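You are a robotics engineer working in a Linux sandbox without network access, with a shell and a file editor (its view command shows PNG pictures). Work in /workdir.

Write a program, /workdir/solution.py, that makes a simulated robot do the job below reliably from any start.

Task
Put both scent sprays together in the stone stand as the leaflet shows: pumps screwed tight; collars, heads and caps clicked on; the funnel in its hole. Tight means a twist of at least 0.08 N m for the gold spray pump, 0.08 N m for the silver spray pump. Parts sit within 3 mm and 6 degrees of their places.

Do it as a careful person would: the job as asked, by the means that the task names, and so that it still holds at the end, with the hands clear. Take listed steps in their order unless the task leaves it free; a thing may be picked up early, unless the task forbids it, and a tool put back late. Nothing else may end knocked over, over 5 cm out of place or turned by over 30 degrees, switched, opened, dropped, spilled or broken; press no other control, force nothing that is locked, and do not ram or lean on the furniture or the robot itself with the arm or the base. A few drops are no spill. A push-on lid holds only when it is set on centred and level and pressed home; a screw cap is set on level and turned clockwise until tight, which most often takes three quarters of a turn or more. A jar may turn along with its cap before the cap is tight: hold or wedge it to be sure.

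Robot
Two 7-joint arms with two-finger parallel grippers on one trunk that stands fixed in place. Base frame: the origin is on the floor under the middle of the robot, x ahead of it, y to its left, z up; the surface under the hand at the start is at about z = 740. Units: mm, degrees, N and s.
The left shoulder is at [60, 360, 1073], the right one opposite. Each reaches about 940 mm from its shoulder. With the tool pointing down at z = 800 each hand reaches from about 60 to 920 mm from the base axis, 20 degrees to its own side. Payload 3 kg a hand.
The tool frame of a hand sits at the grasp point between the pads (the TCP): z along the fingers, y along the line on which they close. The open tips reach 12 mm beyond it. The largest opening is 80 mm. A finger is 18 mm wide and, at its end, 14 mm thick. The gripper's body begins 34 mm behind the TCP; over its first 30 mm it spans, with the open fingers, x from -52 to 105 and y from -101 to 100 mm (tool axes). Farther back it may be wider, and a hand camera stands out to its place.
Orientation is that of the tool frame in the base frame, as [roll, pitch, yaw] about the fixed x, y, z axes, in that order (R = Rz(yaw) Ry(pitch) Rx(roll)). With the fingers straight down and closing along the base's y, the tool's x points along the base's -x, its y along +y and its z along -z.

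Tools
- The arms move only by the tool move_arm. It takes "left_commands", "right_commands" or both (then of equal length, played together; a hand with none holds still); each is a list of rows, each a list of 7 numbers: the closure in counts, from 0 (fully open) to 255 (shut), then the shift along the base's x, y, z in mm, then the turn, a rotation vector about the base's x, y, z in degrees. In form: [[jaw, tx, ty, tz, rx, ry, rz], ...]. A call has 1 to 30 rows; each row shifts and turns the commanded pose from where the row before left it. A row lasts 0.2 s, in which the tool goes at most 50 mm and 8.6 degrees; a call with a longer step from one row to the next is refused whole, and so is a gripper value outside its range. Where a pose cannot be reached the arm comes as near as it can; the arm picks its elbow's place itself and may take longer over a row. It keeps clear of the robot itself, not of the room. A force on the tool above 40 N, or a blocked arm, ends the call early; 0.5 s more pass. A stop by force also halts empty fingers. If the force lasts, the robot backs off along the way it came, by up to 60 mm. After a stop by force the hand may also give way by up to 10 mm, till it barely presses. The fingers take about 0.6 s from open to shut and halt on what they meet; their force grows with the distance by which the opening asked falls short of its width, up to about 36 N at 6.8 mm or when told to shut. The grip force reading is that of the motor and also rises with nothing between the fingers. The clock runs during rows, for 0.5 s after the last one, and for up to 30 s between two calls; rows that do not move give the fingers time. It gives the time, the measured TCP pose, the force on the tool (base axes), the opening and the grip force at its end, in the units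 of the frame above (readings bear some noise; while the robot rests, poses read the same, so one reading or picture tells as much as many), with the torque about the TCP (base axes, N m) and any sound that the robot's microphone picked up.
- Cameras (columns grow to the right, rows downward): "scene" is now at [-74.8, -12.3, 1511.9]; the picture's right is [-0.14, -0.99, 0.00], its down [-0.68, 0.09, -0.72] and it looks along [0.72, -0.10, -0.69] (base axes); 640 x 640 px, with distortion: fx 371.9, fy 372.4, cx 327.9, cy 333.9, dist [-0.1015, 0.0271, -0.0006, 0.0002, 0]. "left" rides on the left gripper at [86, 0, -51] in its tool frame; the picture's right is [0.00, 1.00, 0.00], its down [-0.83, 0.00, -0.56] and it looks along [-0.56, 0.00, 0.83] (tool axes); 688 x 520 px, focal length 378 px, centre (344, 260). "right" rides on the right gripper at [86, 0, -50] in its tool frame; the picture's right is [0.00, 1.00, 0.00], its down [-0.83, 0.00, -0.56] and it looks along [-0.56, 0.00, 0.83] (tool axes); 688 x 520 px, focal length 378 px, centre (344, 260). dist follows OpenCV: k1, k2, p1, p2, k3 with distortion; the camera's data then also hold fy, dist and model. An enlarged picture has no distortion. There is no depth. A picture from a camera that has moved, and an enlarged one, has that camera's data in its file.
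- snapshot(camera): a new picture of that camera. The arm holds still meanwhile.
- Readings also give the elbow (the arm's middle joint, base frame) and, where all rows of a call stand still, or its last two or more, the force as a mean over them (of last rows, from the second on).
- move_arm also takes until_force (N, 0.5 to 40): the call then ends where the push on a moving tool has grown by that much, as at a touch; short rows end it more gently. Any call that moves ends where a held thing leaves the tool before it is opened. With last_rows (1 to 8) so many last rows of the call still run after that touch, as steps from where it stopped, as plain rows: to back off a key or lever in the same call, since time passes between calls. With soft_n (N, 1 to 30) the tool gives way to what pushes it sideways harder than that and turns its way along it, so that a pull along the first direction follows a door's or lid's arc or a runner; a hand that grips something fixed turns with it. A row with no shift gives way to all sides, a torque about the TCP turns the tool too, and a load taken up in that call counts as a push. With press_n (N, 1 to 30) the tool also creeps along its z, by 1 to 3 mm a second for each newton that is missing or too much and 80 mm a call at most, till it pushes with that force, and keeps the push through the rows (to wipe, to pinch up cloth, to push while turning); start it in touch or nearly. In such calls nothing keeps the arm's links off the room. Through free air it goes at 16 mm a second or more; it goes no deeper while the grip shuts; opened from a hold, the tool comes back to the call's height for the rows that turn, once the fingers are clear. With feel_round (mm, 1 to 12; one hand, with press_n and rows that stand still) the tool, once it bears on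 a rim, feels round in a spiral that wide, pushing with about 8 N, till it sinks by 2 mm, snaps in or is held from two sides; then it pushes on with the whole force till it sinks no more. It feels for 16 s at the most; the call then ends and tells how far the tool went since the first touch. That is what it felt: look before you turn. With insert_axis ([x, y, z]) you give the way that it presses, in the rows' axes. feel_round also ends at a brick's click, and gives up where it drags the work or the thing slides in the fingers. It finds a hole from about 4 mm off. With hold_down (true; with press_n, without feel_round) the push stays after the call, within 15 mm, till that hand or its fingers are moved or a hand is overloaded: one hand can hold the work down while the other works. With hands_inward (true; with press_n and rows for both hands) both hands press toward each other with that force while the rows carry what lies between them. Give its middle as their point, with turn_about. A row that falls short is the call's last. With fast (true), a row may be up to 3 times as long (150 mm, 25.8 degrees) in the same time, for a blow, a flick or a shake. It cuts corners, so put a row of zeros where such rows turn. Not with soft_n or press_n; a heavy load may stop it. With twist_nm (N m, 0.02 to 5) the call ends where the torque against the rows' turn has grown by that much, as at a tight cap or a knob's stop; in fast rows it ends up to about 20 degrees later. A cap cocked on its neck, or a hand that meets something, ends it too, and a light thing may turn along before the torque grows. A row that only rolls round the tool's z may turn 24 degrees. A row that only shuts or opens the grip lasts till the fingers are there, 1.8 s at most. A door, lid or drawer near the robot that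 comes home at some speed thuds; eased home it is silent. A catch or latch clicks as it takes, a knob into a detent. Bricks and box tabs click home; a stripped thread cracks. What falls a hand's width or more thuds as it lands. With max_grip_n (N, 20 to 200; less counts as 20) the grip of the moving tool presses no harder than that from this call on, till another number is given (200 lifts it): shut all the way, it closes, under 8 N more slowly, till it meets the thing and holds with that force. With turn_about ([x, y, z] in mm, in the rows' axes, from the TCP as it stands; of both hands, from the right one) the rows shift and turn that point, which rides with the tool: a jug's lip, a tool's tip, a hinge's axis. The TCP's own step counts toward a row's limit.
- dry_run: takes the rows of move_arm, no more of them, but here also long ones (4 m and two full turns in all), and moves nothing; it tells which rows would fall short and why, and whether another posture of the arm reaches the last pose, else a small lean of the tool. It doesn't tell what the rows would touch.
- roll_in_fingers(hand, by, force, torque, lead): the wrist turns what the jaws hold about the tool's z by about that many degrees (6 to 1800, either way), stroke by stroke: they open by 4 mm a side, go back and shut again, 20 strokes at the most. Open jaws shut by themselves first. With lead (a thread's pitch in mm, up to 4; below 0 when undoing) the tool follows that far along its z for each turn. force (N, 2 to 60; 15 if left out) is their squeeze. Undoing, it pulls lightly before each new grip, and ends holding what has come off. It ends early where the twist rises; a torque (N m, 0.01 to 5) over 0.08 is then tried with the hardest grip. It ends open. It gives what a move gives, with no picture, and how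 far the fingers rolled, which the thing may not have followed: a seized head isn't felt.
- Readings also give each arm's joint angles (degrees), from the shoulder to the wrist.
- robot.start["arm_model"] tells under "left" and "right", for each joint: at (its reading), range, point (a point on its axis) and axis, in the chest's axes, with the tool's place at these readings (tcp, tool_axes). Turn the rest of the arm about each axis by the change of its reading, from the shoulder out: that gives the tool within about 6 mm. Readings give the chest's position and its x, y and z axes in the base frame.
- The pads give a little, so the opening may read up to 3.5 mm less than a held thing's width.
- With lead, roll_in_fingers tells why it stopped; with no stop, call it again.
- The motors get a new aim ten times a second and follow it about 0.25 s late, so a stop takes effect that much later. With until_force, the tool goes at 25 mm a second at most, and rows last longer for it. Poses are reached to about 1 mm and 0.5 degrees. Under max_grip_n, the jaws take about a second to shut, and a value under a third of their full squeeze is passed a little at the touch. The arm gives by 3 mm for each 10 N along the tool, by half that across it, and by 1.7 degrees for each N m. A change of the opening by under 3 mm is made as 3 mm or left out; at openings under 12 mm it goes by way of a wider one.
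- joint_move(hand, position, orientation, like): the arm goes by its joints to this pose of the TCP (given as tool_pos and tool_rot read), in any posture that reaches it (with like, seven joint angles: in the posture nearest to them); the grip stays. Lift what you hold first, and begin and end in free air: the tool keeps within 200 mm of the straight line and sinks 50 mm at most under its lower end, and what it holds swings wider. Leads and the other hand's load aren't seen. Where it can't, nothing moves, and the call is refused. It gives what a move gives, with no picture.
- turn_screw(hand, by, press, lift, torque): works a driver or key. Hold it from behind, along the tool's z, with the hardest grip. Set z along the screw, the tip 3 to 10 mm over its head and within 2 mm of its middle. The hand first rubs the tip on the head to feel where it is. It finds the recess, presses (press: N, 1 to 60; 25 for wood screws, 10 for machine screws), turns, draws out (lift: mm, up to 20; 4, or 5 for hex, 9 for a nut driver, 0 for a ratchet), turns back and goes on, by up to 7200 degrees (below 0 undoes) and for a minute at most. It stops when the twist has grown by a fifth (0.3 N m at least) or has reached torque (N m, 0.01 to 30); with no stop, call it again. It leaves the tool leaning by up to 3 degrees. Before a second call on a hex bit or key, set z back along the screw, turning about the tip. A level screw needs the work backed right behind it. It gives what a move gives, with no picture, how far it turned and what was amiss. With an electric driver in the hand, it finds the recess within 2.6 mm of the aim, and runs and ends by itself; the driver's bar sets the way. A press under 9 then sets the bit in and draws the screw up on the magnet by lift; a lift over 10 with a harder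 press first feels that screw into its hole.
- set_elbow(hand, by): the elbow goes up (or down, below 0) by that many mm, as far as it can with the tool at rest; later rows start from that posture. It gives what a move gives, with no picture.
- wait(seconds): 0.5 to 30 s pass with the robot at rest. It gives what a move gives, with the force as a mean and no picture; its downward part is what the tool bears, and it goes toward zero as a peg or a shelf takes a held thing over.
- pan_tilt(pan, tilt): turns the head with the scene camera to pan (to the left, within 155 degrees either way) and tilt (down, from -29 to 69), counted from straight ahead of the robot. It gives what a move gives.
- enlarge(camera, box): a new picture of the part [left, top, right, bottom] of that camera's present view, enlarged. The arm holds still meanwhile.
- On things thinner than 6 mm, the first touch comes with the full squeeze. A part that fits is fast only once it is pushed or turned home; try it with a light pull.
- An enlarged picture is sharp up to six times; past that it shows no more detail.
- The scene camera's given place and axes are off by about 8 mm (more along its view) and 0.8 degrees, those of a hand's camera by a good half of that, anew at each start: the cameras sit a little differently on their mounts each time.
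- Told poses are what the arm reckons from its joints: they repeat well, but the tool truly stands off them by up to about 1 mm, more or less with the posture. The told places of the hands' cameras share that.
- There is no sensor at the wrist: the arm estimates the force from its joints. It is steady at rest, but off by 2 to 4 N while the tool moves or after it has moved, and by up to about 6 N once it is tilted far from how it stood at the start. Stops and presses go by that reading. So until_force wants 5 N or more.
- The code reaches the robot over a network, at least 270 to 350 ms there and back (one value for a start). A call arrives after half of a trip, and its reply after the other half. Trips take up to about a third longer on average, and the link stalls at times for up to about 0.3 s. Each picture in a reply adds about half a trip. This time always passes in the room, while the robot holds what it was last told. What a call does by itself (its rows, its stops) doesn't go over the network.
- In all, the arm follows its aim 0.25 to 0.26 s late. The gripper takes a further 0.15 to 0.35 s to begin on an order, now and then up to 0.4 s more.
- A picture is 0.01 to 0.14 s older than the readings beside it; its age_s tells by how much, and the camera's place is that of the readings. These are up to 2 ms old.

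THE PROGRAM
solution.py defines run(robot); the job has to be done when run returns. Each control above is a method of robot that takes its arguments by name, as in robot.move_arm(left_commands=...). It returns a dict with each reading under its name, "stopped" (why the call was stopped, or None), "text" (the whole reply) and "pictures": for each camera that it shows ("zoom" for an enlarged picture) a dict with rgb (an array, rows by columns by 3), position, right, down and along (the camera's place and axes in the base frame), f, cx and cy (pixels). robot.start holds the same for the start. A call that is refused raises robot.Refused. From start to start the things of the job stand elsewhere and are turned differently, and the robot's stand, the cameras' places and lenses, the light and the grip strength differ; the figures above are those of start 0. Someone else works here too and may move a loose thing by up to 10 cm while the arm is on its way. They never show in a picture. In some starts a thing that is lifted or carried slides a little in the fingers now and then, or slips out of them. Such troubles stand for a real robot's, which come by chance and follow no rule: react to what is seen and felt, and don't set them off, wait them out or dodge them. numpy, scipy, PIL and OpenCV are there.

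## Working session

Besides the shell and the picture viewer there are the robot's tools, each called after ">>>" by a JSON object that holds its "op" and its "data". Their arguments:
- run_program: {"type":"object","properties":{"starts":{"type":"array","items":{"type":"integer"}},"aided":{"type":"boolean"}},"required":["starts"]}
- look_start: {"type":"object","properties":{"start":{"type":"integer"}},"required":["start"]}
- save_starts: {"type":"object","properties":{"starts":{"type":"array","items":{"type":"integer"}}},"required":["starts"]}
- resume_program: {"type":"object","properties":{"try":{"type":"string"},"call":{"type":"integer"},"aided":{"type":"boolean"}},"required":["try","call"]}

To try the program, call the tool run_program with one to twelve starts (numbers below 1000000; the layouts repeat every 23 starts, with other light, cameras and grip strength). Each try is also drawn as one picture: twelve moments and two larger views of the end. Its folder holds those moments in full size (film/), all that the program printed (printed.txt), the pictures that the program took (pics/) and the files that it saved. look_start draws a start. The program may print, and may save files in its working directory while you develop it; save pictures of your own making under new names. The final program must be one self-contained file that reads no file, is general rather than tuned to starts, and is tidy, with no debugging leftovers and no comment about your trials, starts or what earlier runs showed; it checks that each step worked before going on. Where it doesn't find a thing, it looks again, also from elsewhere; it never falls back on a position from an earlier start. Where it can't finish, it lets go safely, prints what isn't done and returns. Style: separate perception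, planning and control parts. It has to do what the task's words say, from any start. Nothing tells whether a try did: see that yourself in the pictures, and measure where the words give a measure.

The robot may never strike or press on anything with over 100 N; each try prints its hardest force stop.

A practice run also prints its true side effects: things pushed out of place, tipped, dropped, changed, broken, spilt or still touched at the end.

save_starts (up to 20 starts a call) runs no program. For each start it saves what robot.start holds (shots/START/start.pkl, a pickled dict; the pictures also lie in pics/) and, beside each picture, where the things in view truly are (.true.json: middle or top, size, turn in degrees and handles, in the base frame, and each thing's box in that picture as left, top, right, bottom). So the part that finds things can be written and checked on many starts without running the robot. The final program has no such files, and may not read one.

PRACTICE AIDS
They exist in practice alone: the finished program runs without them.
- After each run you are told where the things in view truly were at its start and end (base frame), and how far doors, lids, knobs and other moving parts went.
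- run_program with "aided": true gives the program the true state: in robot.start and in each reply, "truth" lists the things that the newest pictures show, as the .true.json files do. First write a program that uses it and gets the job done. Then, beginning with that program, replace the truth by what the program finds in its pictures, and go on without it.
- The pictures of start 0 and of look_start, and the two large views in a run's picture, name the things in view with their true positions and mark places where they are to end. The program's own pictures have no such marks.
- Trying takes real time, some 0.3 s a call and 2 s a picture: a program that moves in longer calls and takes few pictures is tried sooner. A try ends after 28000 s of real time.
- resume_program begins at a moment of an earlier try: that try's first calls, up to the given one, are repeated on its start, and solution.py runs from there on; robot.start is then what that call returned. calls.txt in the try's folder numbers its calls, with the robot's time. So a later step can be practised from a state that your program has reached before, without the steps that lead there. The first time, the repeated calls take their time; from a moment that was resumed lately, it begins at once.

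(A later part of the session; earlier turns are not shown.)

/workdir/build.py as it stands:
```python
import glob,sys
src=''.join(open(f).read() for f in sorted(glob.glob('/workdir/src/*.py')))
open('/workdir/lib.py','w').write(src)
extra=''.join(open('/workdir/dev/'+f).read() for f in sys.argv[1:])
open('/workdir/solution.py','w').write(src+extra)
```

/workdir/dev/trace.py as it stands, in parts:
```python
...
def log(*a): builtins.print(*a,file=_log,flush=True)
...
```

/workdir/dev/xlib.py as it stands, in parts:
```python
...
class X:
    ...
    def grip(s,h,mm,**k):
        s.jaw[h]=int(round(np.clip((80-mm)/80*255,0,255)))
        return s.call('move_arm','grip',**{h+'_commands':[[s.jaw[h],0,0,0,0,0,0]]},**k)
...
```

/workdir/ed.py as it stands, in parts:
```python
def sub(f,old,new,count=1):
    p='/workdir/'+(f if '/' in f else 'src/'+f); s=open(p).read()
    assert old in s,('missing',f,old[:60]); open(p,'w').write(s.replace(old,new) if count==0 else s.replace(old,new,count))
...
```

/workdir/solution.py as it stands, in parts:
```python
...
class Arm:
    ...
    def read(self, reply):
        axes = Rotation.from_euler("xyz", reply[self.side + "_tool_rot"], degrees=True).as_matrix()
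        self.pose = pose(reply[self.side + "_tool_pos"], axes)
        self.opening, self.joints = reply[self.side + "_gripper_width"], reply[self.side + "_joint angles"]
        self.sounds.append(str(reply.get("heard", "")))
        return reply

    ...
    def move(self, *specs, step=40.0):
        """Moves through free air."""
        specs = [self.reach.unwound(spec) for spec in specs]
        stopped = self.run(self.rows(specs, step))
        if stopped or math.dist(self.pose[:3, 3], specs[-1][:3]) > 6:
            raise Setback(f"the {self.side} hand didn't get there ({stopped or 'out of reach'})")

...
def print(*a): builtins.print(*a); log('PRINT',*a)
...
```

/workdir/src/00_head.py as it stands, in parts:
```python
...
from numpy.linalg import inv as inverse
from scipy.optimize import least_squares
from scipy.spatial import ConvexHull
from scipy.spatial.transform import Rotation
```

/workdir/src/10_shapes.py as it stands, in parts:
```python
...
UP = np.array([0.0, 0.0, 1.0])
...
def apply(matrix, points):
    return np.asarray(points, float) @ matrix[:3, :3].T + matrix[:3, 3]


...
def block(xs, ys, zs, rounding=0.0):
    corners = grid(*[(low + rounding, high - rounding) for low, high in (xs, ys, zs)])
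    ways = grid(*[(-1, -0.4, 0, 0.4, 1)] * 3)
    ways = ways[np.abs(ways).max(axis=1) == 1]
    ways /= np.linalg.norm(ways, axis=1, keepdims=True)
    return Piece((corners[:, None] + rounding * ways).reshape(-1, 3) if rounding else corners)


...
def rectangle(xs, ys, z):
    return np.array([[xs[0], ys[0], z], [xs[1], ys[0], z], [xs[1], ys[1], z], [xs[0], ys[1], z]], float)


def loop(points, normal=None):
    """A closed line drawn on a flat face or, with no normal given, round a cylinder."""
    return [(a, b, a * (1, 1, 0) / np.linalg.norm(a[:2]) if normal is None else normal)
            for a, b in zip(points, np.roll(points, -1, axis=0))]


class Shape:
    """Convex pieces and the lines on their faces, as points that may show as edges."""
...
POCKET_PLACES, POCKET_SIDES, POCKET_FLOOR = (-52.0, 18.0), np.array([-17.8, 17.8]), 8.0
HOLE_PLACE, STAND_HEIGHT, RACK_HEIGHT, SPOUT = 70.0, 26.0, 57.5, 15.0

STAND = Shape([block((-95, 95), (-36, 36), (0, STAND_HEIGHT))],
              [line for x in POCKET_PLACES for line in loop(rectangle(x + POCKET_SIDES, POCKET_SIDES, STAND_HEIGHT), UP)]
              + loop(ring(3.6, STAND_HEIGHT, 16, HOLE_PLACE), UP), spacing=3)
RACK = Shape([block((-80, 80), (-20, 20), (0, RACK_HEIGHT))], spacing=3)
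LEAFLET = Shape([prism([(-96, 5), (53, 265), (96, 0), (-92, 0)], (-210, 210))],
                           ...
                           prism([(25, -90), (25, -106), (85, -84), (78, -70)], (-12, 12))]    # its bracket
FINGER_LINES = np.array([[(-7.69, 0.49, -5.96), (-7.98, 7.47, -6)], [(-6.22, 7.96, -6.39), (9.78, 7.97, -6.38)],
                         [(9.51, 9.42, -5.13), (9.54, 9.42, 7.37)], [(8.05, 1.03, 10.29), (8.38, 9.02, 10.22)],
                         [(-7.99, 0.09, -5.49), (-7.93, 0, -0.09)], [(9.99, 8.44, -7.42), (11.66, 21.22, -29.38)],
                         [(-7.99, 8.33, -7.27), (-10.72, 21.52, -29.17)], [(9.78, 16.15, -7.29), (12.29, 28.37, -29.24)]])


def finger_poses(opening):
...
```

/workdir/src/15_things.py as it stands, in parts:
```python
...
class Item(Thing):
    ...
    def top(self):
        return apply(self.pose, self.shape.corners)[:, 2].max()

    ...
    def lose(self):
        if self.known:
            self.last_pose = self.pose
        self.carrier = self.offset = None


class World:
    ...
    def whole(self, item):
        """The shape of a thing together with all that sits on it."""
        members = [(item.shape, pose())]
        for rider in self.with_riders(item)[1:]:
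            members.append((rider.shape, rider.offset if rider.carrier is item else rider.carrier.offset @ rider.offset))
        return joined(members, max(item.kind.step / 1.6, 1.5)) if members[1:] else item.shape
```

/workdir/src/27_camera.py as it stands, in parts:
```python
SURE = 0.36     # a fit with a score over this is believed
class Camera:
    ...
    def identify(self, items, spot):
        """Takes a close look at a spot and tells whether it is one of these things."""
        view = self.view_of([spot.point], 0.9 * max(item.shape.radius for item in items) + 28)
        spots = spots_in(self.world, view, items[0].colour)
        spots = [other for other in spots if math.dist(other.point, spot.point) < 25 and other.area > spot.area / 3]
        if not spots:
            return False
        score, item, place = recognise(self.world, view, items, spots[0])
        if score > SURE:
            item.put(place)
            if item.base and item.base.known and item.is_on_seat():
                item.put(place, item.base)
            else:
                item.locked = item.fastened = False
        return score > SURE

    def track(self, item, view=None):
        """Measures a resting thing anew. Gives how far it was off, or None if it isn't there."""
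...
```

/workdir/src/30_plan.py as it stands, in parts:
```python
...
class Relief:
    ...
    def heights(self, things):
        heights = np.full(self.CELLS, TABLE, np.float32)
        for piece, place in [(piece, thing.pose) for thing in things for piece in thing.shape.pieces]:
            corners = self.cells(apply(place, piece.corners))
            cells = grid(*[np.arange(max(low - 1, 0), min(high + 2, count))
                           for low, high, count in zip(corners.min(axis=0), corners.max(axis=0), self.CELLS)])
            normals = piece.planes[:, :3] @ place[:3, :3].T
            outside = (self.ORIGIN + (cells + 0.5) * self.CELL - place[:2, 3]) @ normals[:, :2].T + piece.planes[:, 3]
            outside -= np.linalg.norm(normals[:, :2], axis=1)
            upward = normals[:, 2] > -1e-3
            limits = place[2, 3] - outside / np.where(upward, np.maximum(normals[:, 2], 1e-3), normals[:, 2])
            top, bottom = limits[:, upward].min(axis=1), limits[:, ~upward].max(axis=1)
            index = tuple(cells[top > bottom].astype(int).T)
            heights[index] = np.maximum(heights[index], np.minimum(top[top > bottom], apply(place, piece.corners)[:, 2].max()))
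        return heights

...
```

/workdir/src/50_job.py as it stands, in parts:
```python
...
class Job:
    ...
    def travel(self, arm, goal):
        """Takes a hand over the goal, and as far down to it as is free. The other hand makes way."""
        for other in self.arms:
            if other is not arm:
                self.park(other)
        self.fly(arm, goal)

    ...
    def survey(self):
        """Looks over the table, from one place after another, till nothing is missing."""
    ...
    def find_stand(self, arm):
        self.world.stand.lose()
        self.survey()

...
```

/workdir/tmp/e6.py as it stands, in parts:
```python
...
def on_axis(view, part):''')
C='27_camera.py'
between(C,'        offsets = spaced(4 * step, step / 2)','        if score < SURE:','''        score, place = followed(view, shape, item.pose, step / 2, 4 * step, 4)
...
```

```bash
cd /workdir && cat src/50_job.py
```

```text
# =============================================================================
# 5. The job
# =============================================================================

TIGHT = 0.2     # N m: well over the 0.08 that is asked for
PITCH = 2.0
LOOKOUTS = np.array([[540, 190, 1040, 0, 8], [430, 150, 1040, 0, -8], [660, 330, 1040, -10, 0], [520, 380, 1000, 20, -5],
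                     [620, 40, 1040, -40, 0], [400, 60, 1000, -50, -15], [640, 420, 960, -70, 10]], float)


class Job:
    def __init__(self, robot):
        self.world = World()
        self.arms = [Arm(robot, side) for side in ("left", "right")]
        self.cameras = {arm: Camera(arm, self.world) for arm in self.arms}
        self.planner = Planner(self.world, self.arms)
        self.troubles = (Setback, robot.Refused)
        self.aim = None     # the arm at work and the pose that it is going for

    # ---- getting about

    def travel(self, arm, goal):
        """Takes a hand over the goal, and as far down to it as is free. The other hand makes way."""
        for other in self.arms:
            if other is not arm:
                self.park(other)
        self.fly(arm, goal)

    def park(self, arm):
        if math.dist(arm.spec[:3], arm.reach.rest[:3]) > 20:
            self.fly(arm, arm.reach.rest)
        if arm.twisted:
            arm.untangle()

    def fly(self, arm, goal):
        part = self.held_by(arm)
        load = apply(part.offset, part.shape.corners) if part else None
        way = self.planner.route(arm, arm.spec, goal, part, load)
        if not arm.can_follow(way):
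            arm.untangle()
            way = self.planner.route(arm, arm.spec, goal, part, load)
        if way[0][2] > arm.spec[2] + 3:
            arm.rise(way[0][2] - arm.spec[2], 15)
        if not part:
            arm.jaw = 0
        arm.move(way[1])

    def held_by(self, arm):
        return next((part for part in self.world.parts if part.carrier is arm), None)

    # ---- looking

    def prepare(self):
        """Calibrates both cameras on their fingers and takes a first look."""
        for arm, camera in self.cameras.items():
            for lookout in LOOKOUTS[1:4]:
                if camera.calibrate():
                    break
                arm.move(arm.reach.on_side(lookout))
            camera.overview()

    def survey(self):
        """Looks over the table, from one place after another, till nothing is missing."""
        lost = [item.last_pose for item in self.world.items if not item.known and item.last_pose is not None]
        views = [(arm, arm.reach.on_side(lookout)) for lookout in LOOKOUTS for arm in self.arms]
        if lost:
            views.sort(key=lambda view: math.dist(view[1][:2] + (60, 0), lost[0][:2, 3]))
        for arm, lookout in views:
            if all(item.known for item in self.world.items):
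                return
            if not any(self.held_by(other) for other in self.arms if other is not arm):
                try:
                    self.travel(arm, lookout)
                except self.troubles as trouble:
                    print(trouble)
                self.cameras[arm].scan(self.cameras[arm].overview())

    def look_for(self, arm, item):
        """Finds a thing anew from where the hand is, and looks again till it keeps its place."""
        camera = self.cameras[arm]
        for _ in range(4):
            item.lose()
            camera.scan(camera.view())
            if not item.known:
                break
            for _ in range(2):
                moved = camera.track(item)
                if moved is not None and moved < 1.5:
                    return
        raise Setback(f"the {item.name} isn't where it was")

    def inspect(self, arm, part):
        """Looks whether a part is on its seat, and how high."""
        camera = self.cameras[arm]
        view = camera.view_of_seat(part)
        camera.track_seat(part, view)
        if not camera.measure_seated(part, view) or not part.is_on_seat():
            part.lose()
            self.world.stand.lose()
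            raise Setback("it isn't on its seat")

    def examine(self, arm, part):
        if part.carrier is part.base:
            self.inspect(arm, part)
        else:
            self.look_for(arm, part)

    def look_from_above(self, part):
        arm, lookout = self.planner.lookout_over(part)
        self.travel(arm, lookout)
        self.examine(arm, part)

    # ---- the steps for one part

    def approach(self, part, aims):
        """Takes a hand over a part and looks at it, till the plan fits what is seen. Gives that plan, or None."""
        for _ in range(4):
            move = self.planner.plan(part, aims)
            if move is None:
                return None
            self.aim = move.arm, move.start
            self.travel(move.arm, raised(move.start, part.top + 45 - move.start[2]))
            expected = move.grip_pose(part)
            self.examine(move.arm, part)
            change = difference(move.grip_pose(part), expected)
            if np.linalg.norm(change[:3]) < 6 and np.abs(change[3:]).max() < 5:
                return move
        raise Setback("it keeps lying otherwise than planned")

    def take(self, part, move):
        """Grips a part as planned."""
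        arm, camera, seated = move.arm, self.cameras[move.arm], part.carrier is part.base
        arm.open_to(move.grip.width + Planner.SPREAD)
        arm.move(raised(move.grip_pose(part), part.top + 22 - move.grip_pose(part)[2]), step=20)
        for _ in range(3):
            touched = arm.feel_to(move.grip_pose(part))
            if touched and arm.spec[2] > move.grip_pose(part)[2] + 2:
                raise Setback("the fingers met something on the way down")
            if not seated and camera.can_see(part) and camera.track(part) is None:
                part.lose()
                raise Setback("it isn't between the fingers")
            miss = move.grip_pose(part) - arm.spec
            if np.linalg.norm(miss[:3]) < 1.2 or touched:
                break
        arm.open_to(0)
        if not (0.6 * move.grip.width if move.aim == "away" else move.grip.width - 4) < arm.opening < move.grip.width + 1.5:
            part.lose()
            raise Setback(f"the fingers shut to {arm.opening} mm, not on the part")
        place = part.pose.copy()
        place[:3, 3] -= arm.pose[:3, 1] * ((part.hub - arm.pose[:3, 3]) @ arm.pose[:3, 1])
        part.put(place, arm)
        arm.sounds.clear()

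    def deliver(self, arm, part):
        """Carries a held part over its seat, if this hand can put it there. Gives the hand's yaw, or None."""
        camera = self.cameras[arm]
        for _ in range(3):
            move = self.planner.plan(part, ["seat"]) if part.base.known else None
            if move is None:
                return None
            self.travel(arm, raised(move.end, part.kind.free + 14))
            self.aim = arm, move.end
            view, goal, offset = camera.view(), part.goal, part.offset
            if camera.track(self.world.stand, view) is None:
                self.find_stand(arm)
            elif not camera.measure_held(part, camera.view_of(apply(part.pose, part.shape.corners), 14)):
                return None
            elif (math.dist(goal[:3, 3], part.goal[:3, 3]) < 5 and math.dist(offset[:3, 3], part.offset[:3, 3]) < 3
                  and np.linalg.norm(turn_between(offset, part.offset)) < 5):
                return move.end[3] + move.grip.spin
        return None

    def find_stand(self, arm):
        self.world.stand.lose()
        self.survey()

    def line_up(self, arm, part, yaw, height, tolerance):
        """Holds a part over its seat, correcting by pictures that show both."""
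        camera, touches = self.cameras[arm], 0
        for _ in range(5):
            spec = Grip.of_held(part, arm.opening).specs(facing_near(part.kind, part.goal, yaw))[0]
            if arm.feel_to(raised(spec, height)):
                arm.rise(4)
                touches += 1
            if touches == 2:
                raise Setback("it catches on something on the way down")
            view = camera.view_of_seat(part)
            # Once a pump's tube is in the flacon, a picture tells little of how it leans.
            half_hidden = part.kind.fastening == "screw" and part.off_seat()[1] < part.kind.free
            if not (half_hidden and camera.measure_held(part, view, 1) or camera.measure_held(part, view)):
                raise Setback("it can't be made out between the fingers")
            if not camera.track_seat(part, view.with_moved(part)):
                arm.rise(max(part.kind.free + 14 - part.off_seat()[1], 1))
                part.base.lose()
                self.world.stand.lose()
                raise Setback("its seat isn't where it was")
            beside, above, lean = part.off_seat()
            if beside < tolerance and abs(above - height) < 1.5 and lean < 1.5:
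                return

    def insert(self, arm, part, yaw):
        """Lowers a part onto its seat and clicks it on, if it is of that kind."""
        kind = part.kind
        for _ in range(4):
            if part.off_seat()[1] > kind.free > kind.entry:
                self.line_up(arm, part, yaw, kind.free + 4, 1.0)
            self.line_up(arm, part, yaw, kind.entry + 3, 0.45)
            arm.lower(part.off_seat()[1] + 1.5, 1.5)
            self.push_home(arm, part)
            # What is part way on may be wedged: pulling it back could lift the flacon out.
            if arm.heard("snap") or part.is_engaged():
                return
            arm.rise((kind.free if kind.fastening == "screw" else kind.entry) + 4 - part.off_seat()[1], 4)
        raise Setback("it doesn't go in")

    def push_home(self, arm, part):
        """Pushes a held part lightly and feels round, as long as it sinks. Once it is in, it may be clicked on."""
        if part.off_seat()[1] > part.kind.loose:
            arm.press(8, rows=5)
        before = np.inf
        while part.kind.loose < part.off_seat()[1] < before - 1:
            before = part.off_seat()[1]
            arm.press(10, feel_round=2.5)
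        if part.kind.fastening == "click" and part.off_seat()[1] < part.kind.loose:
            for force in (18, 24, 30):
                arm.press(force)
                if arm.heard("snap") or not part.is_engaged():
                    break
            arm.press(2, rows=5)

    def tighten(self, arm, part):
        """Screws a part down. Tells whether it is tight.

        The twist reading is rough, so a stop counts only near where the thread should end.
        """
        if part.locked:     # it stuck too high before: it is cocked on the neck
            arm.screw(-240, -PITCH, TIGHT)
        left, stops = 360 * (part.off_seat()[1] / PITCH + 0.5), 0
        for _ in range(14):
            rolled, stopped = arm.screw(round(max(left - 150, 90)), PITCH if left > 240 else 0.2, TIGHT)
            left -= rolled
            stops += stopped and left < 450
            if stops >= (3 if left > 0 else 2) or left < -450:    # a weak grip only slips at the thread's end
                return True
        return False

    def let_go(self, arm, part, base=None):
        """Opens the fingers and lifts the hand off. Shutting them then tells whether the part clung to one."""
        part.put(part.pose, base)
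        width, lift = arm.opening + Planner.LET_GO + 1, max(part.top + 20 - arm.pose[2, 3], 10)
        for wider in (0, 4, 8):
            arm.open_to(width + wider)
            arm.rise(lift, 8)
            arm.open_to(0)
            if arm.opening < 5:
                break
            arm.lower(lift, 3)
        arm.open_to(width)

    def set_down(self, arm, part, spec=None):
        """Puts a held part down at a free place."""
        if spec is None:
            self.survey()
            move = self.planner.plan(part, ["stopover"]) if part.base.known else None
            places = self.planner.relief(part).free_places(1) or [part.hub[:2]]
            spec = move.end if move else arm.spec + (*(places[0] - part.hub[:2]), 0, 0, 0)
        self.travel(arm, spec)
        arm.lower(part.bottom - TABLE + 1.5, 3)
        self.let_go(arm, part)

    def move_aside(self, part):
        move = self.approach(part, ASIDE) if part else None
        if move is None:
            raise Setback("there is no room for the hand")
        self.take(part, move)
        self.set_down(move.arm, part, move.end)

    def advance(self, part):
        """Takes a part one move nearer to being fastened on its seat."""
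        if not part.base.known:
            raise Setback("its seat isn't found")
        if not part.known:      # it may be on its seat, where its colour doesn't stand out
            part.put(part.goal, part.base)
            return self.look_from_above(part)
        move = self.approach(part, ANYWHERE)
        if move is None:        # it may have been misjudged from afar
            self.look_from_above(part)
            move = self.approach(part, ANYWHERE)
        if move is None:
            return self.move_aside(self.planner.hindrance(part))
        arm, was_seated = move.arm, part.carrier is part.base
        self.take(part, move)
        if move.aim != "seat":
            return self.set_down(arm, part, move.end)
        if was_seated:
            self.push_home(arm, part)
            part.locked = part.kind.fastening != "screw" or self.tighten(arm, part)
        else:
            yaw = self.deliver(arm, part)
            if yaw is None:
                return self.set_down(arm, part)
            self.insert(arm, part, yaw)
            part.locked = part.kind.fastening == "rest" or arm.heard("snap")
        self.let_go(arm, part, part.base)
        self.inspect(arm, part)
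        _, above, lean = part.off_seat()
        if part.locked and above < part.kind.home and lean < 4:
            part.fastened, part.offset = True, pose(part.seat)

    def recover(self):
        """Gets both hands empty, both arms into a good posture, and looks for what is missing."""
        for arm in self.arms:
            part = self.held_by(arm)
            if part:
                arm.open_to(0)
                if arm.opening < 5:
                    part.lose()
                elif part.base.known and part.is_on_seat():
                    self.let_go(arm, part, part.base)
                else:
                    self.set_down(arm, part)
            elif arm.jaw == 255:
                arm.open_to(arm.opening + Planner.SPREAD)
            if arm.twisted:
                self.park(arm)
        self.survey()

    def attempt(self, step, *arguments):
        """Runs a step and tells whether it went well. If not, the pose that was being tried is shunned."""
        self.aim = None
        try:
            step(*arguments)
            return True
        except self.troubles as trouble:
            print(*[item.name + ":" for item in arguments if isinstance(item, Item)], trouble)
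            if self.aim:
                self.planner.shunned[self.aim[0]].append(self.aim[1])
            return False

    def undone(self):
        return [part for part in self.world.parts if not (part.fastened and part.known)]

    def clear_the_way(self):
        """Fetches out the parts that the growing sprays would shut in."""
        for part in self.planner.boxed_in():
            any(self.attempt(self.recover) and part.known and self.attempt(self.move_aside, part) for _ in range(3))

    def run(self):
        for step in (self.prepare, self.recover, self.clear_the_way):
            self.attempt(step)
        tries = dict.fromkeys(self.world.parts, 0)
        while max(tries.values()) < 14:
            ready = self.attempt(self.recover)
            if not self.undone():
                break
            part = self.undone()[0]
            tries[part] += 1
            if ready:
                self.attempt(self.advance, part)
        any(self.attempt(self.recover) for _ in range(3))
        for arm in self.arms:
            self.attempt(self.park, arm)
        undone = [part.name for part in self.undone()]
        print("Not done: " + ", ".join(undone) if undone else "Both sprays are put together.")


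def run(robot):
    Job(robot).run()
```

```bash
cd /workdir && cat ctx.sh lg.sh st.sh && ls runs | tail -3 && ls runs/029* | head -20
```

```text
#!/bin/bash
# ctx.sh RUN START PATTERN before after [width]
./lg.sh 400 $1 $2 | sed -E 's/ q\[[^]]*\]//' | grep -E -B$4 -A$5 "$3" | cut -c1-${6:-190}
#!/bin/bash
# lg.sh [width] [run] [start]
if [ -n "$2" ]; then d=$(ls -d /workdir/runs/$(printf %03d $2)_start${3:-*} | tail -1); else d=$(ls -d /workdir/runs/* | tail -1); fi
sed -E "s/, /,/g; s/\{'until_force': 7\}/uf/; s/(-?[0-9]+)\.0([],])/\1\2/g; s/  +/ /g; s/ move / /; s/ tilt0//; s/stone stand/stand/" $d/log.txt | cut -c1-${1:-200}
#!/bin/bash
# st.sh RUN: one-screen digest of each start of a run
for d in /workdir/runs/$(printf %03d $1)_*; do echo "## $d"; grep -E "roll |PRINT|Error|END|stopover|away|join " $d/log.txt | sed -E "s/.*roll ([lr]).*'by': (-?[0-9]+).*-> \[[^,]*,[^,]*, ([0-9.]+)\].*w[0-9.]+ q\[[^]]*\] (STOP the [a-z]+)?.*rolled': (-?[0-9]+).*/R\1 \2>\5 z\3 \4/; s/STOP the //; s/^ *roll yaws //; s/ slant.*start/ /; s/.*join ([lr]).*/J\1/; s/, /,/g; s/  +/ /g" | cut -c1-${2:-130} | awk '/^R/{printf "%s ",$0; next} /^J/{printf "%s ",$0; next} {print}'; done
029_start35
029_start37
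029_start38
runs/029_start24:
calls.txt
film
film.png
log.txt
pics
printed.txt
solution.py
views.pkl

runs/029_start25:
calls.txt
film
film.png
log.txt
pics
printed.txt
solution.py
views.pkl
```

```bash
cd /workdir && cat dev/trace.py
```

```text
# ---- dev tracing
import pickle, time, traceback, builtins, sys
_log=open('log.txt','w'); np.set_printoptions(precision=2,suppress=True,linewidth=200)
def log(*a): builtins.print(*a,file=_log,flush=True)
def print(*a): builtins.print(*a); log('PRINT',*a)
_NM={'gold spray pump':'gold pump','silver spray pump':'silver pump','gold spray head':'gold head','silver spray head':'silver head','red flacon cap':'red cap','blue flacon cap':'blue cap','little funnel':'funnel','scent spray leaflet':'leaflet'}
class Proxy:
    def __init__(s,r): s.r=r; s.start=r.start; s.Refused=r.Refused; s.n=0; s.truth={}; s.t=0
    def __getattr__(s,name):
        def f(**k):
            r=getattr(s.r,name)(**k); s.n+=1
            for t in r.get('truth') or []: s.truth[_NM.get(t['name'],t['name'])]=t
            if name=='dry_run':
                if 'every row is in reach' not in r: log('  dry_run FAIL',r['text'][:110].replace('\n',' '))
            elif 'time' in r and name not in('snapshot','enlarge'):
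                s.t=r['time']; h=[h for h in('left','right') if h+'_commands' in k or k.get('hand')==h][0]; rows=k.get(h+'_commands'); 
                std=('tool_pos','tool_rot','contact_force','moment','gripper_width','grip_force','joint angles','elbow','mean force','chest position','chest axes','pan, tilt','time','text','pictures','truth','stopped',' hand)','stops so far',"tool's z of")
                log(f"  [{r['time']:.0f}] {name[:4]} {h[0]}",f"{len(rows)}x j{rows[-1][0]} {np.sum(rows,0)[1:].round(1).tolist()}" if rows else '',{a:b for a,b in k.items() if 'commands' not in a and a not in('insert_axis','hand')} or '',f"-> {r[h+'_tool_pos']} F{r[h+'_contact_force']} w{r[h+'_gripper_width']} q{[round(q) for q in r[h+'_joint angles']]}",'STOP '+str(r['stopped']).replace('the force on the tool changed by as much as was asked','UF').split('hand):')[-1].split('; the commanded')[0] if r['stopped'] else '',{a:b for a,b in r.items() if not a.endswith(std)} or '')
            return r
        return f
_views=[]; _job=None
def _pp(P): return f"{P[:3,3].round(1).tolist()} lean {lean_of(P):.1f} hd {heading(P[:3,2]) if 20<lean_of(P)<160 else heading(P[:3,0]):.1f}"
def _tr(n):
    t=_job.arms[0].robot.truth.get(n); return f"T{t['centre'][:2]} {t['foot_top_z']} tilt{t['tilt']}" if t else ''
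def _wrap(cls,name,show):
    old=getattr(cls,name) if cls else globals()[name]
    def f(*a,**k):
        t=time.process_time(); r=old(*a,**k); dt=time.process_time()-t
        try: m=show(r,*a,**k)
        except Exception as e: m=f'{name} showerr {e!r}'
        if m: log(m,f'({dt:.1f}s)' if dt>1 else '')
        return r
    if cls: setattr(cls,name,f)
    else: globals()[name]=f
def _announce(name):
    old=getattr(Job,name)
    def f(s,*a,**k):
        log('==',name,*[x.name if isinstance(x,Item) else x.side if isinstance(x,Arm) else round(x,1) if isinstance(x,(int,float)) else '' for x in a]); return old(s,*a,**k)
    setattr(Job,name,f)
for _n in('approach','deliver','line_up','tighten','set_down','inspect','find_stand','look_from_above'): _announce(_n)
def _keep(v,c,*a,**k):
    v.n=len(_views); W=c.world
    _views.append(dict(jpg=cv2.imencode('.jpg',v.rgb,[1,95])[1],f=v.focal,c=v.centre+.5,cam=v.camera,tint=v.table_tint,tool=c.arm.pose,opening=c.arm.opening,side=c.arm.side,t=c.arm.robot.t,
        world={i.name:(i.pose,getattr(i.carrier,'name',None) or getattr(i.carrier,'side',None)) for i in W.known()},truth=dict(c.arm.robot.truth),fits=[]))
_wrap(Camera,'view',_keep)
_last=[0]
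_es=edge_score
def edge_score(view,shape,place,tolerance=.3):
    s=_es(view,shape,place,tolerance); _last.append(s); return s
def _best(): m=max(_last[-2:]); return f'v{len(_views)-1} s{m:.2f}'
def _fit(n,P): _views[-1]['fits'].append((n,P))
def _rec(r,world,view,items,spot):
    if r[1]: _fit(r[1].name,r[2])
    return f" recog v{len(_views)-1} {[i.name for i in items]} a{spot.area:.0f} -> {r[0]:.2f} "+(f"{r[1].name} {_pp(r[2])} {_tr(r[1].name)}" if r[1] else '')
_wrap(None,'recognise',_rec)
_wrap(None,'camera_mount',lambda r,w,*a:f"calib {r[1]:.2f} {r[0][:3,3]-w.camera[:3,3]} {turn_between(w.camera,r[0])}")
_wrap(None,'find_leaflet',lambda r,*a:f"leaflet {r[0]:.2f} {_pp(r[1])} {_tr('leaflet')}")
_wrap(Camera,'is_gone',lambda r,c,v,i:f" GONE {i.name} v{v.n}" if r else None)
def _trk(r,c,i,*a):
    _fit(i.name,i.pose); return f" track {i.name} {_best()} moved {r if r is None else round(r,2)} {_pp(i.pose)} {_tr(i.name)}"
_wrap(Camera,'track',_trk)
def _sea(r,c,i,*a):
    for o in c.world.with_riders(c.world.stand):
        if o is not i: _fit(o.name,o.pose)
    return f" seat {_best()} {np.round(_last[-4:],2)} {r} goal {i.goal[:3,3]} miss {(i.pose-i.goal)[:3,3]} lean {lean_of(i.pose):.1f}"
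_wrap(Camera,'track_seat',_sea)
def _hld(r,c,i,*a):
    _fit(i.name,i.pose); g=Grip.of_held(i,0); return f" held {i.name} {_best()} {r} o{g.origin} slant {g.slant:.1f} spin {g.spin:.1f} {_tr(i.name)}"
_wrap(Camera,'measure_held',_hld)
def _std(r,c,i,*a):
    if r: _fit(i.name,i.pose)
    return f" seated {i.name} {_best()} {r} {np.round(i.off_seat(),2) if r else ''} {_tr(i.name)}"
_wrap(Camera,'measure_seated',_std)
_wrap(Job,'take',lambda r,j,p,m:f" taken o{p.offset[:3,3]}")
_wrap(Planner,'plan',lambda m,pl,p,*a,**k:f"plan {p.name}: "+(f"{m.arm.side} {m.aim} slant {m.grip.slant:.1f} o{m.grip.origin} c{m.grip.cost:.1f} start {None if m.start is None else m.start.round(1)} end {None if m.end is None else m.end.round(1)}" if m else 'NONE'))
_wrap(Planner,'boxed_in',lambda r,*a:'== boxed_in '+str([p.name for p in r]))
_wrap(Arm,'screw',lambda r,a,*k:"   roll yaws "+str([(t['yaw'],t['foot_top_z']) for n,t in a.robot.truth.items() if 'pump' in n]))
def main(job): job.run()
def run(robot):
    global _job
    t=time.time()
    try: _job=Job(Proxy(robot)); main(_job)
    except BaseException: log(traceback.format_exc()); builtins.print(traceback.format_exc()[-300:])
    finally:
        log('END real',round(time.time()-t),'cpu',round(time.process_time()),'calls',_job.arms[0].robot.n,'views',len(_views)); pickle.dump(_views,open('views.pkl','wb'))
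```

```bash
cd /workdir && for s in 37 27 29 35; do echo "#### $s"; cat runs/029_start$s/printed.txt; done; ./ctx.sh 29 37 "STOP.*40|above 40|blocked" 14 6 200
```

```text
#### 37
blue flacon: there is no room for the hand
blue flacon: there is no room for the hand
blue flacon: there is no room for the hand
blue flacon: the blue flacon isn't where it was
Both sprays are put together.
#### 27
silver pump: the silver pump isn't where it was
Both sprays are put together.
#### 29
silver pump: it isn't between the fingers
funnel: the funnel isn't where it was
Both sprays are put together.
#### 35
gold collar: the gold collar isn't where it was
Both sprays are put together.
== approach blue flacon 
plan blue flacon: left away slant 30.0 o[0. 0. 3.] c0.0 start [909.4 431.7 776.5 -30. 30. ] end [ 421.1 141.1 776.6 -135. 30. ] (1.3s)
 [123] l 9x j0 [250.5,100.8,-180.5,-10.2,-28.2,-20.2] -> [909.7,431.6,858.2] F[0.8,0.5,-0.9] w79.6 
 recog v33 ['blue flacon'] a3146 -> 0.70 blue flacon [910.3,430.1,739.8] lean 0.0 hd 27.9 T[910,430] [740,814] 
 track blue flacon v34 s0.71 moved 0.44 [910.6,430,739.5] lean 0.0 hd 27.8 T[910,430] [740,814] 
 [127] l 1x j55 [0,0,0,0,0,0] -> [909.6,431.3,858.1] F[0.7,0.3,-0.5] w62.8 
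 [128] l 2x j55 [-0.3,-0.6,-22.6,0,0.3,0.2] -> [909.2,430.7,836.3] F[-0.7,2,-0.6] w62.8 
 [132] l 16x j55 [0.1,0,-60.2,0.1,-0.1,0.2] uf -> [910.1,430.8,777.8] F[-2.3,1.3,4.5] w62.8 
 track blue flacon v35 s0.79 moved 0.81 [911.1,429.7,740.1] lean 0.0 hd 27.1 T[910,430] [740,814] 
 [134] l 1x j255 [0,0,0,0,0,0] -> [910.3,431.3,777.5] F[-0.4,1.9,4.1] w46.6 
 taken o[17.65 -0.15 32.99] 
== set_down left blue flacon 
 [136] l 3x j255 [0,0,30.9,0,0,0] -> [909.9,430.8,806] F[0.4,1.3,-1.7] w46.6 
 [140] l 16x j255 [-488.8,-289.7,2.4,-0.1,0.2,-105.3] -> [419.8,141.6,808.1] F[-0.9,0.2,-0.4] w46.6 
 [144] l 15x j255 [0,0,-32,0,0,0] uf -> [420.2,141.4,777.6] F[0.3,0,-1.4] w46.6 STOP the force on the tool passed its limit at 40 N (the readings are from after the stop) 
 [145] l 1x j75 [0,0,0,0,0,0] -> [420.3,141.3,777.7] F[0.4,0,-0.1] w56.6 
 [148] l 8x j75 [0,0,56.7,0,0,0] -> [419.9,141.2,834.2] F[0.2,0.1,-0.6] w56.6 
 [149] l 1x j255 [0,0,0,0,0,0] -> [419.9,141,834.1] F[0.1,0,-0.5] w0.0 
 [151] l 1x j75 [0,0,0,0,0,0] -> [419.9,141,834.1] F[0.2,0,-0.5] w56.8 
 [152] l 1x j75 [0,0,10.6,0,0,0] -> [419.8,141.1,844.9] F[-0.2,-0.1,-0.4] w56.8 
 [158] l 22x j0 [-39.8,378.9,205.1,19.8,10.2,144.9] -> [380.2,520.1,1050] F[-1.3,-1,-0.1] w79.6 
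```

```bash
cd /workdir && awk 'length > 120 {print FILENAME": "FNR": "length}' src/*.py; python3 build.py; python3 -m pyflakes solution.py 2>&1 | head; python3 -m pycodestyle --max-line-length=120 solution.py 2>&1 | head -20; python3 - <<'E'
import ast,re,collections
s=open('/workdir/solution.py').read()
t=ast.parse(s)
names=collections.Counter(re.findall(r'[A-Za-z_]\w*',s))
defs=set()
for n in ast.walk(t):
    if isinstance(n,(ast.FunctionDef,ast.ClassDef)): defs.add(n.name)
    if isinstance(n,ast.Name) and isinstance(n.ctx,ast.Store): defs.add(n.id)
    if isinstance(n,ast.Attribute) and isinstance(n.ctx,ast.Store): defs.add(n.attr)
    if isinstance(n,ast.arg): defs.add(n.arg)
    if isinstance(n,ast.alias): defs.add((n.asname or n.name).split('.')[0])
print([d for d in defs if names[d]<2])
# unused locals / args
for f in ast.walk(t):
    if isinstance(f,ast.FunctionDef):
        st={n.id for n in ast.walk(f) if isinstance(n,ast.Name) and isinstance(n.ctx,ast.Store)}|{a.arg for a in f.args.args}
        ld={n.id for n in ast.walk(f) if isinstance(n,ast.Name) and isinstance(n.ctx,ast.Load)}
        u=st-ld-{'_','self'}
        if u: print(f.name,u)
E
cat ed.py
```

```text
src/10_shapes.py: 197: 121
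src/10_shapes.py: 224: 122
src/15_things.py: 139: 121
src/30_plan.py: 109: 127
src/50_job.py: 7: 121
src/50_job.py: 146: 124
python3.13: No module named pyflakes
python3.13: No module named pycodestyle
['least_squares']
find_stand {'arm'}
def sub(f,old,new,count=1):
    p='/workdir/'+(f if '/' in f else 'src/'+f); s=open(p).read()
    assert old in s,('missing',f,old[:60]); open(p,'w').write(s.replace(old,new) if count==0 else s.replace(old,new,count))
def between(f,a,b,new):
    p='/workdir/'+(f if '/' in f else 'src/'+f); s=open(p).read()
    i=s.index(a); j=s.index(b,i+1) if b else len(s); open(p,'w').write(s[:i]+new+s[j:])
```

```bash
cd /workdir && python3 - <<'E'
import glob,re
for d in sorted(glob.glob('runs/02[2-9]_*')):
    try: L=open(d+'/log.txt').read().split('\n')
    except: continue
    ph='';tk=None
    for i,l in enumerate(L):
        if l.startswith('=='): ph=l
        m=re.match(r'\s+\[(\d+)\]',l)
        if m: t=int(m.group(1))
        if l.startswith(' taken'): tk=t; n=0
        if m and tk is not None: n+=1
        if 'left the tool' in l:
            print(d[5:],ph[:40],'dt',t-tk,'call',n,re.search(r'-> (\[[^]]*\])',l).group(1))
E
```

```text
027_start14 == deliver left pink flacon dt 4 call 2 [684.4, 171.2, 833.7]
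027_start15 == deliver left red cap dt 3 call 1 [600.1, 164.6, 878.9]
028_start16 == deliver right blue cap dt 3 call 1 [551.0, -72.2, 841.0]
028_start8 == deliver left pink flacon dt 3 call 1 [595.4, 232.2, 833.0]
029_start25 == deliver left silver collar dt 2 call 1 [636.3, 470.3, 808.1]
029_start28 == deliver left silver collar dt 2 call 1 [658.5, 287.3, 819.9]
029_start33 == deliver left gold pump dt 2 call 1 [476.2, -40.3, 820.4]
```

```bash
cd /workdir && cp -r src tmp/src_029 && python3 - <<'E'
from ed import sub
sub('00_head.py','from scipy.optimize import least_squares\n','')
sub('10_shapes.py','''STAND = Shape([block((-95, 95), (-36, 36), (0, STAND_HEIGHT))],
              [line for x in POCKET_PLACES for line in loop(rectangle(x + POCKET_SIDES, POCKET_SIDES, STAND_HEIGHT), UP)]
''','''STAND = Shape([block((-95, 95), (-36, 36), (0, STAND_HEIGHT))],
              [line for x in POCKET_PLACES
               for line in loop(rectangle(x + POCKET_SIDES, POCKET_SIDES, STAND_HEIGHT), UP)]
''')
sub('10_shapes.py','''FINGER_LINES = np.array([[(-7.69, 0.49, -5.96), (-7.98, 7.47, -6)], [(-6.22, 7.96, -6.39), (9.78, 7.97, -6.38)],
                         [(9.51, 9.42, -5.13), (9.54, 9.42, 7.37)], [(8.05, 1.03, 10.29), (8.38, 9.02, 10.22)],
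                         [(-7.99, 0.09, -5.49), (-7.93, 0, -0.09)], [(9.99, 8.44, -7.42), (11.66, 21.22, -29.38)],
                         [(-7.99, 8.33, -7.27), (-10.72, 21.52, -29.17)], [(9.78, 16.15, -7.29), (12.29, 28.37, -29.24)]])
''','''FINGER_LINES = np.array([
    [(-7.69, 0.49, -5.96), (-7.98, 7.47, -6)], [(-6.22, 7.96, -6.39), (9.78, 7.97, -6.38)],
    [(9.51, 9.42, -5.13), (9.54, 9.42, 7.37)], [(8.05, 1.03, 10.29), (8.38, 9.02, 10.22)],
    [(-7.99, 0.09, -5.49), (-7.93, 0, -0.09)], [(9.99, 8.44, -7.42), (11.66, 21.22, -29.38)],
    [(-7.99, 8.33, -7.27), (-10.72, 21.52, -29.17)], [(9.78, 16.15, -7.29), (12.29, 28.37, -29.24)]])
''')
sub('15_things.py','''            members.append((rider.shape, rider.offset if rider.carrier is item else rider.carrier.offset @ rider.offset))
''','''            place = rider.offset if rider.carrier is item else rider.carrier.offset @ rider.offset
            members.append((rider.shape, place))
''')
sub('30_plan.py','''            heights[index] = np.maximum(heights[index], np.minimum(top[top > bottom], apply(place, piece.corners)[:, 2].max()))
''','''            highest = apply(place, piece.corners)[:, 2].max()
            heights[index] = np.maximum(heights[index], np.minimum(top[top > bottom], highest))
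''')
sub('50_job.py','''LOOKOUTS = np.array([[540, 190, 1040, 0, 8], [430, 150, 1040, 0, -8], [660, 330, 1040, -10, 0], [520, 380, 1000, 20, -5],
                     [620, 40, 1040, -40, 0], [400, 60, 1000, -50, -15], [640, 420, 960, -70, 10]], float)
''','''LOOKOUTS = np.array([[540, 190, 1040, 0, 8], [430, 150, 1040, 0, -8], [660, 330, 1040, -10, 0],
                     [520, 380, 1000, 20, -5], [620, 40, 1040, -40, 0], [400, 60, 1000, -50, -15],
                     [640, 420, 960, -70, 10]], float)
''')
sub('50_job.py','''        if not (0.6 * move.grip.width if move.aim == "away" else move.grip.width - 4) < arm.opening < move.grip.width + 1.5:
''','''        narrowest = 0.6 * move.grip.width if move.aim == "away" else move.grip.width - 4
        if not narrowest < arm.opening < move.grip.width + 1.5:
''')
sub('50_job.py','''                self.find_stand(arm)
''','''                self.world.stand.lose()
                self.survey()
''')
sub('50_job.py','''    def find_stand(self, arm):
        self.world.stand.lose()
        self.survey()

''','')
sub('dev/trace.py',"'find_stand',","")
sub('50_job.py','''        self.troubles = (Setback, robot.Refused)
''','')
sub('50_job.py','''                try:
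                    self.travel(arm, lookout)
                except self.troubles as trouble:
                    print(trouble)
''','''                try:
                    self.travel(arm, lookout)
                except (Setback, arm.robot.Refused) as trouble:
                    print(trouble)
''')
sub('50_job.py','''        except self.troubles as trouble:
            print(*''','''        except Exception as trouble:    # whatever went wrong, the hands have to be emptied safely next
            print(*''')
sub('50_job.py','''if isinstance(item, Item)], trouble)''','''if isinstance(item, Item)], repr(trouble))''')
sub('27_camera.py','''        return score > SURE

    def measure_seated''','''        return score > SURE

    def measure_seated''')
s=open('src/27_camera.py').read()
open('src/27_camera.py','w').write(s.rstrip('\n')+'\n\n\n')
for f in ('15_things','20_fit','25_find','30_plan','40_arm'):
    s=open(f'src/{f}.py').read(); open(f'src/{f}.py','w').write(s.rstrip('\n')+'\n\n\n')
E
python3 build.py && awk 'length > 120 {print FILENAME": "FNR": "length}' solution.py; grep -n -B4 -A1 '^# ====' solution.py | grep -v '^--' | cut -c1-80 | head -70; grep -n -B3 '^SURE\|^def colour_masks\|^TABLE,' solution.py; python3 -c "
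import re;s=open('/workdir/solution.py').read();print(len(re.findall(r'\n\n\n\n',s)))"
```

```text
21-from scipy.spatial import ConvexHull
22-from scipy.spatial.transform import Rotation
23-
24-
25:# ===========================================================================
26-# 1. Shapes
27:# ===========================================================================
28-
403-            members.append((rider.shape, place))
404-        return joined(members, max(item.kind.step / 1.6, 1.5)) if members[1:
405-
406-
407:# ==========================================================================
408-# 2. Perception
409:# ==========================================================================
410-
925-            part.put(place, part.base)
926-        return score > SURE
927-
928-
929:# ==========================================================================
930-# 3. Planning
931:# ==========================================================================
932-# The fingers always close along a level line, so five numbers give a hand's
1336-                                             relief.gap(arm.reach.underside
1337-        return [raised(spec, max(level - spec[2], 0)) for spec in (start, g
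1338-
1339-
1340:# =========================================================================
1341-# 4. Control
1342:# =========================================================================
1343-
1461-    def heard(self, sound):
1462-        return any(sound in entry for entry in self.sounds)
1463-
1464-
1465:# =========================================================================
1466-# 5. The job
1467:# =========================================================================
1468-
261-                      for line in FINGER_LINES for side in (1, -1)], spacing=0.8)
262-
263-
264:TABLE, TALLEST = 740.0, 111.0
--
639-    return inverse(moved(change)) @ wide.camera, score
640-
641-
642:def colour_masks(view):
--
773-    return max(((edge_score(view, LEAFLET, place, 1.5), place) for place in places), key=lambda r: r[0])
774-
775-
776:SURE = 0.36     # a fit with a score over this is believed
0
```

```bash
cd /workdir && python3 - <<'E'
from ed import sub
sub('50_job.py','repr(trouble))','trouble)')
sub('dev/trace.py',"def print(*a): builtins.print(*a); log('PRINT',*a)","""def print(*a):
    builtins.print(*a); log('PRINT',*a); e=sys.exc_info()[1]
    if e is not None and not isinstance(e,Setback): log(traceback.format_exc()); builtins.print('UNEXPECTED',type(e))""")
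E
python3 build.py trace.py && python3 -c "
import ast;ast.parse(open('/workdir/solution.py').read())" && OMP_NUM_THREADS=1 python3 -c "import lib" && echo ok
```

```text
ok
```

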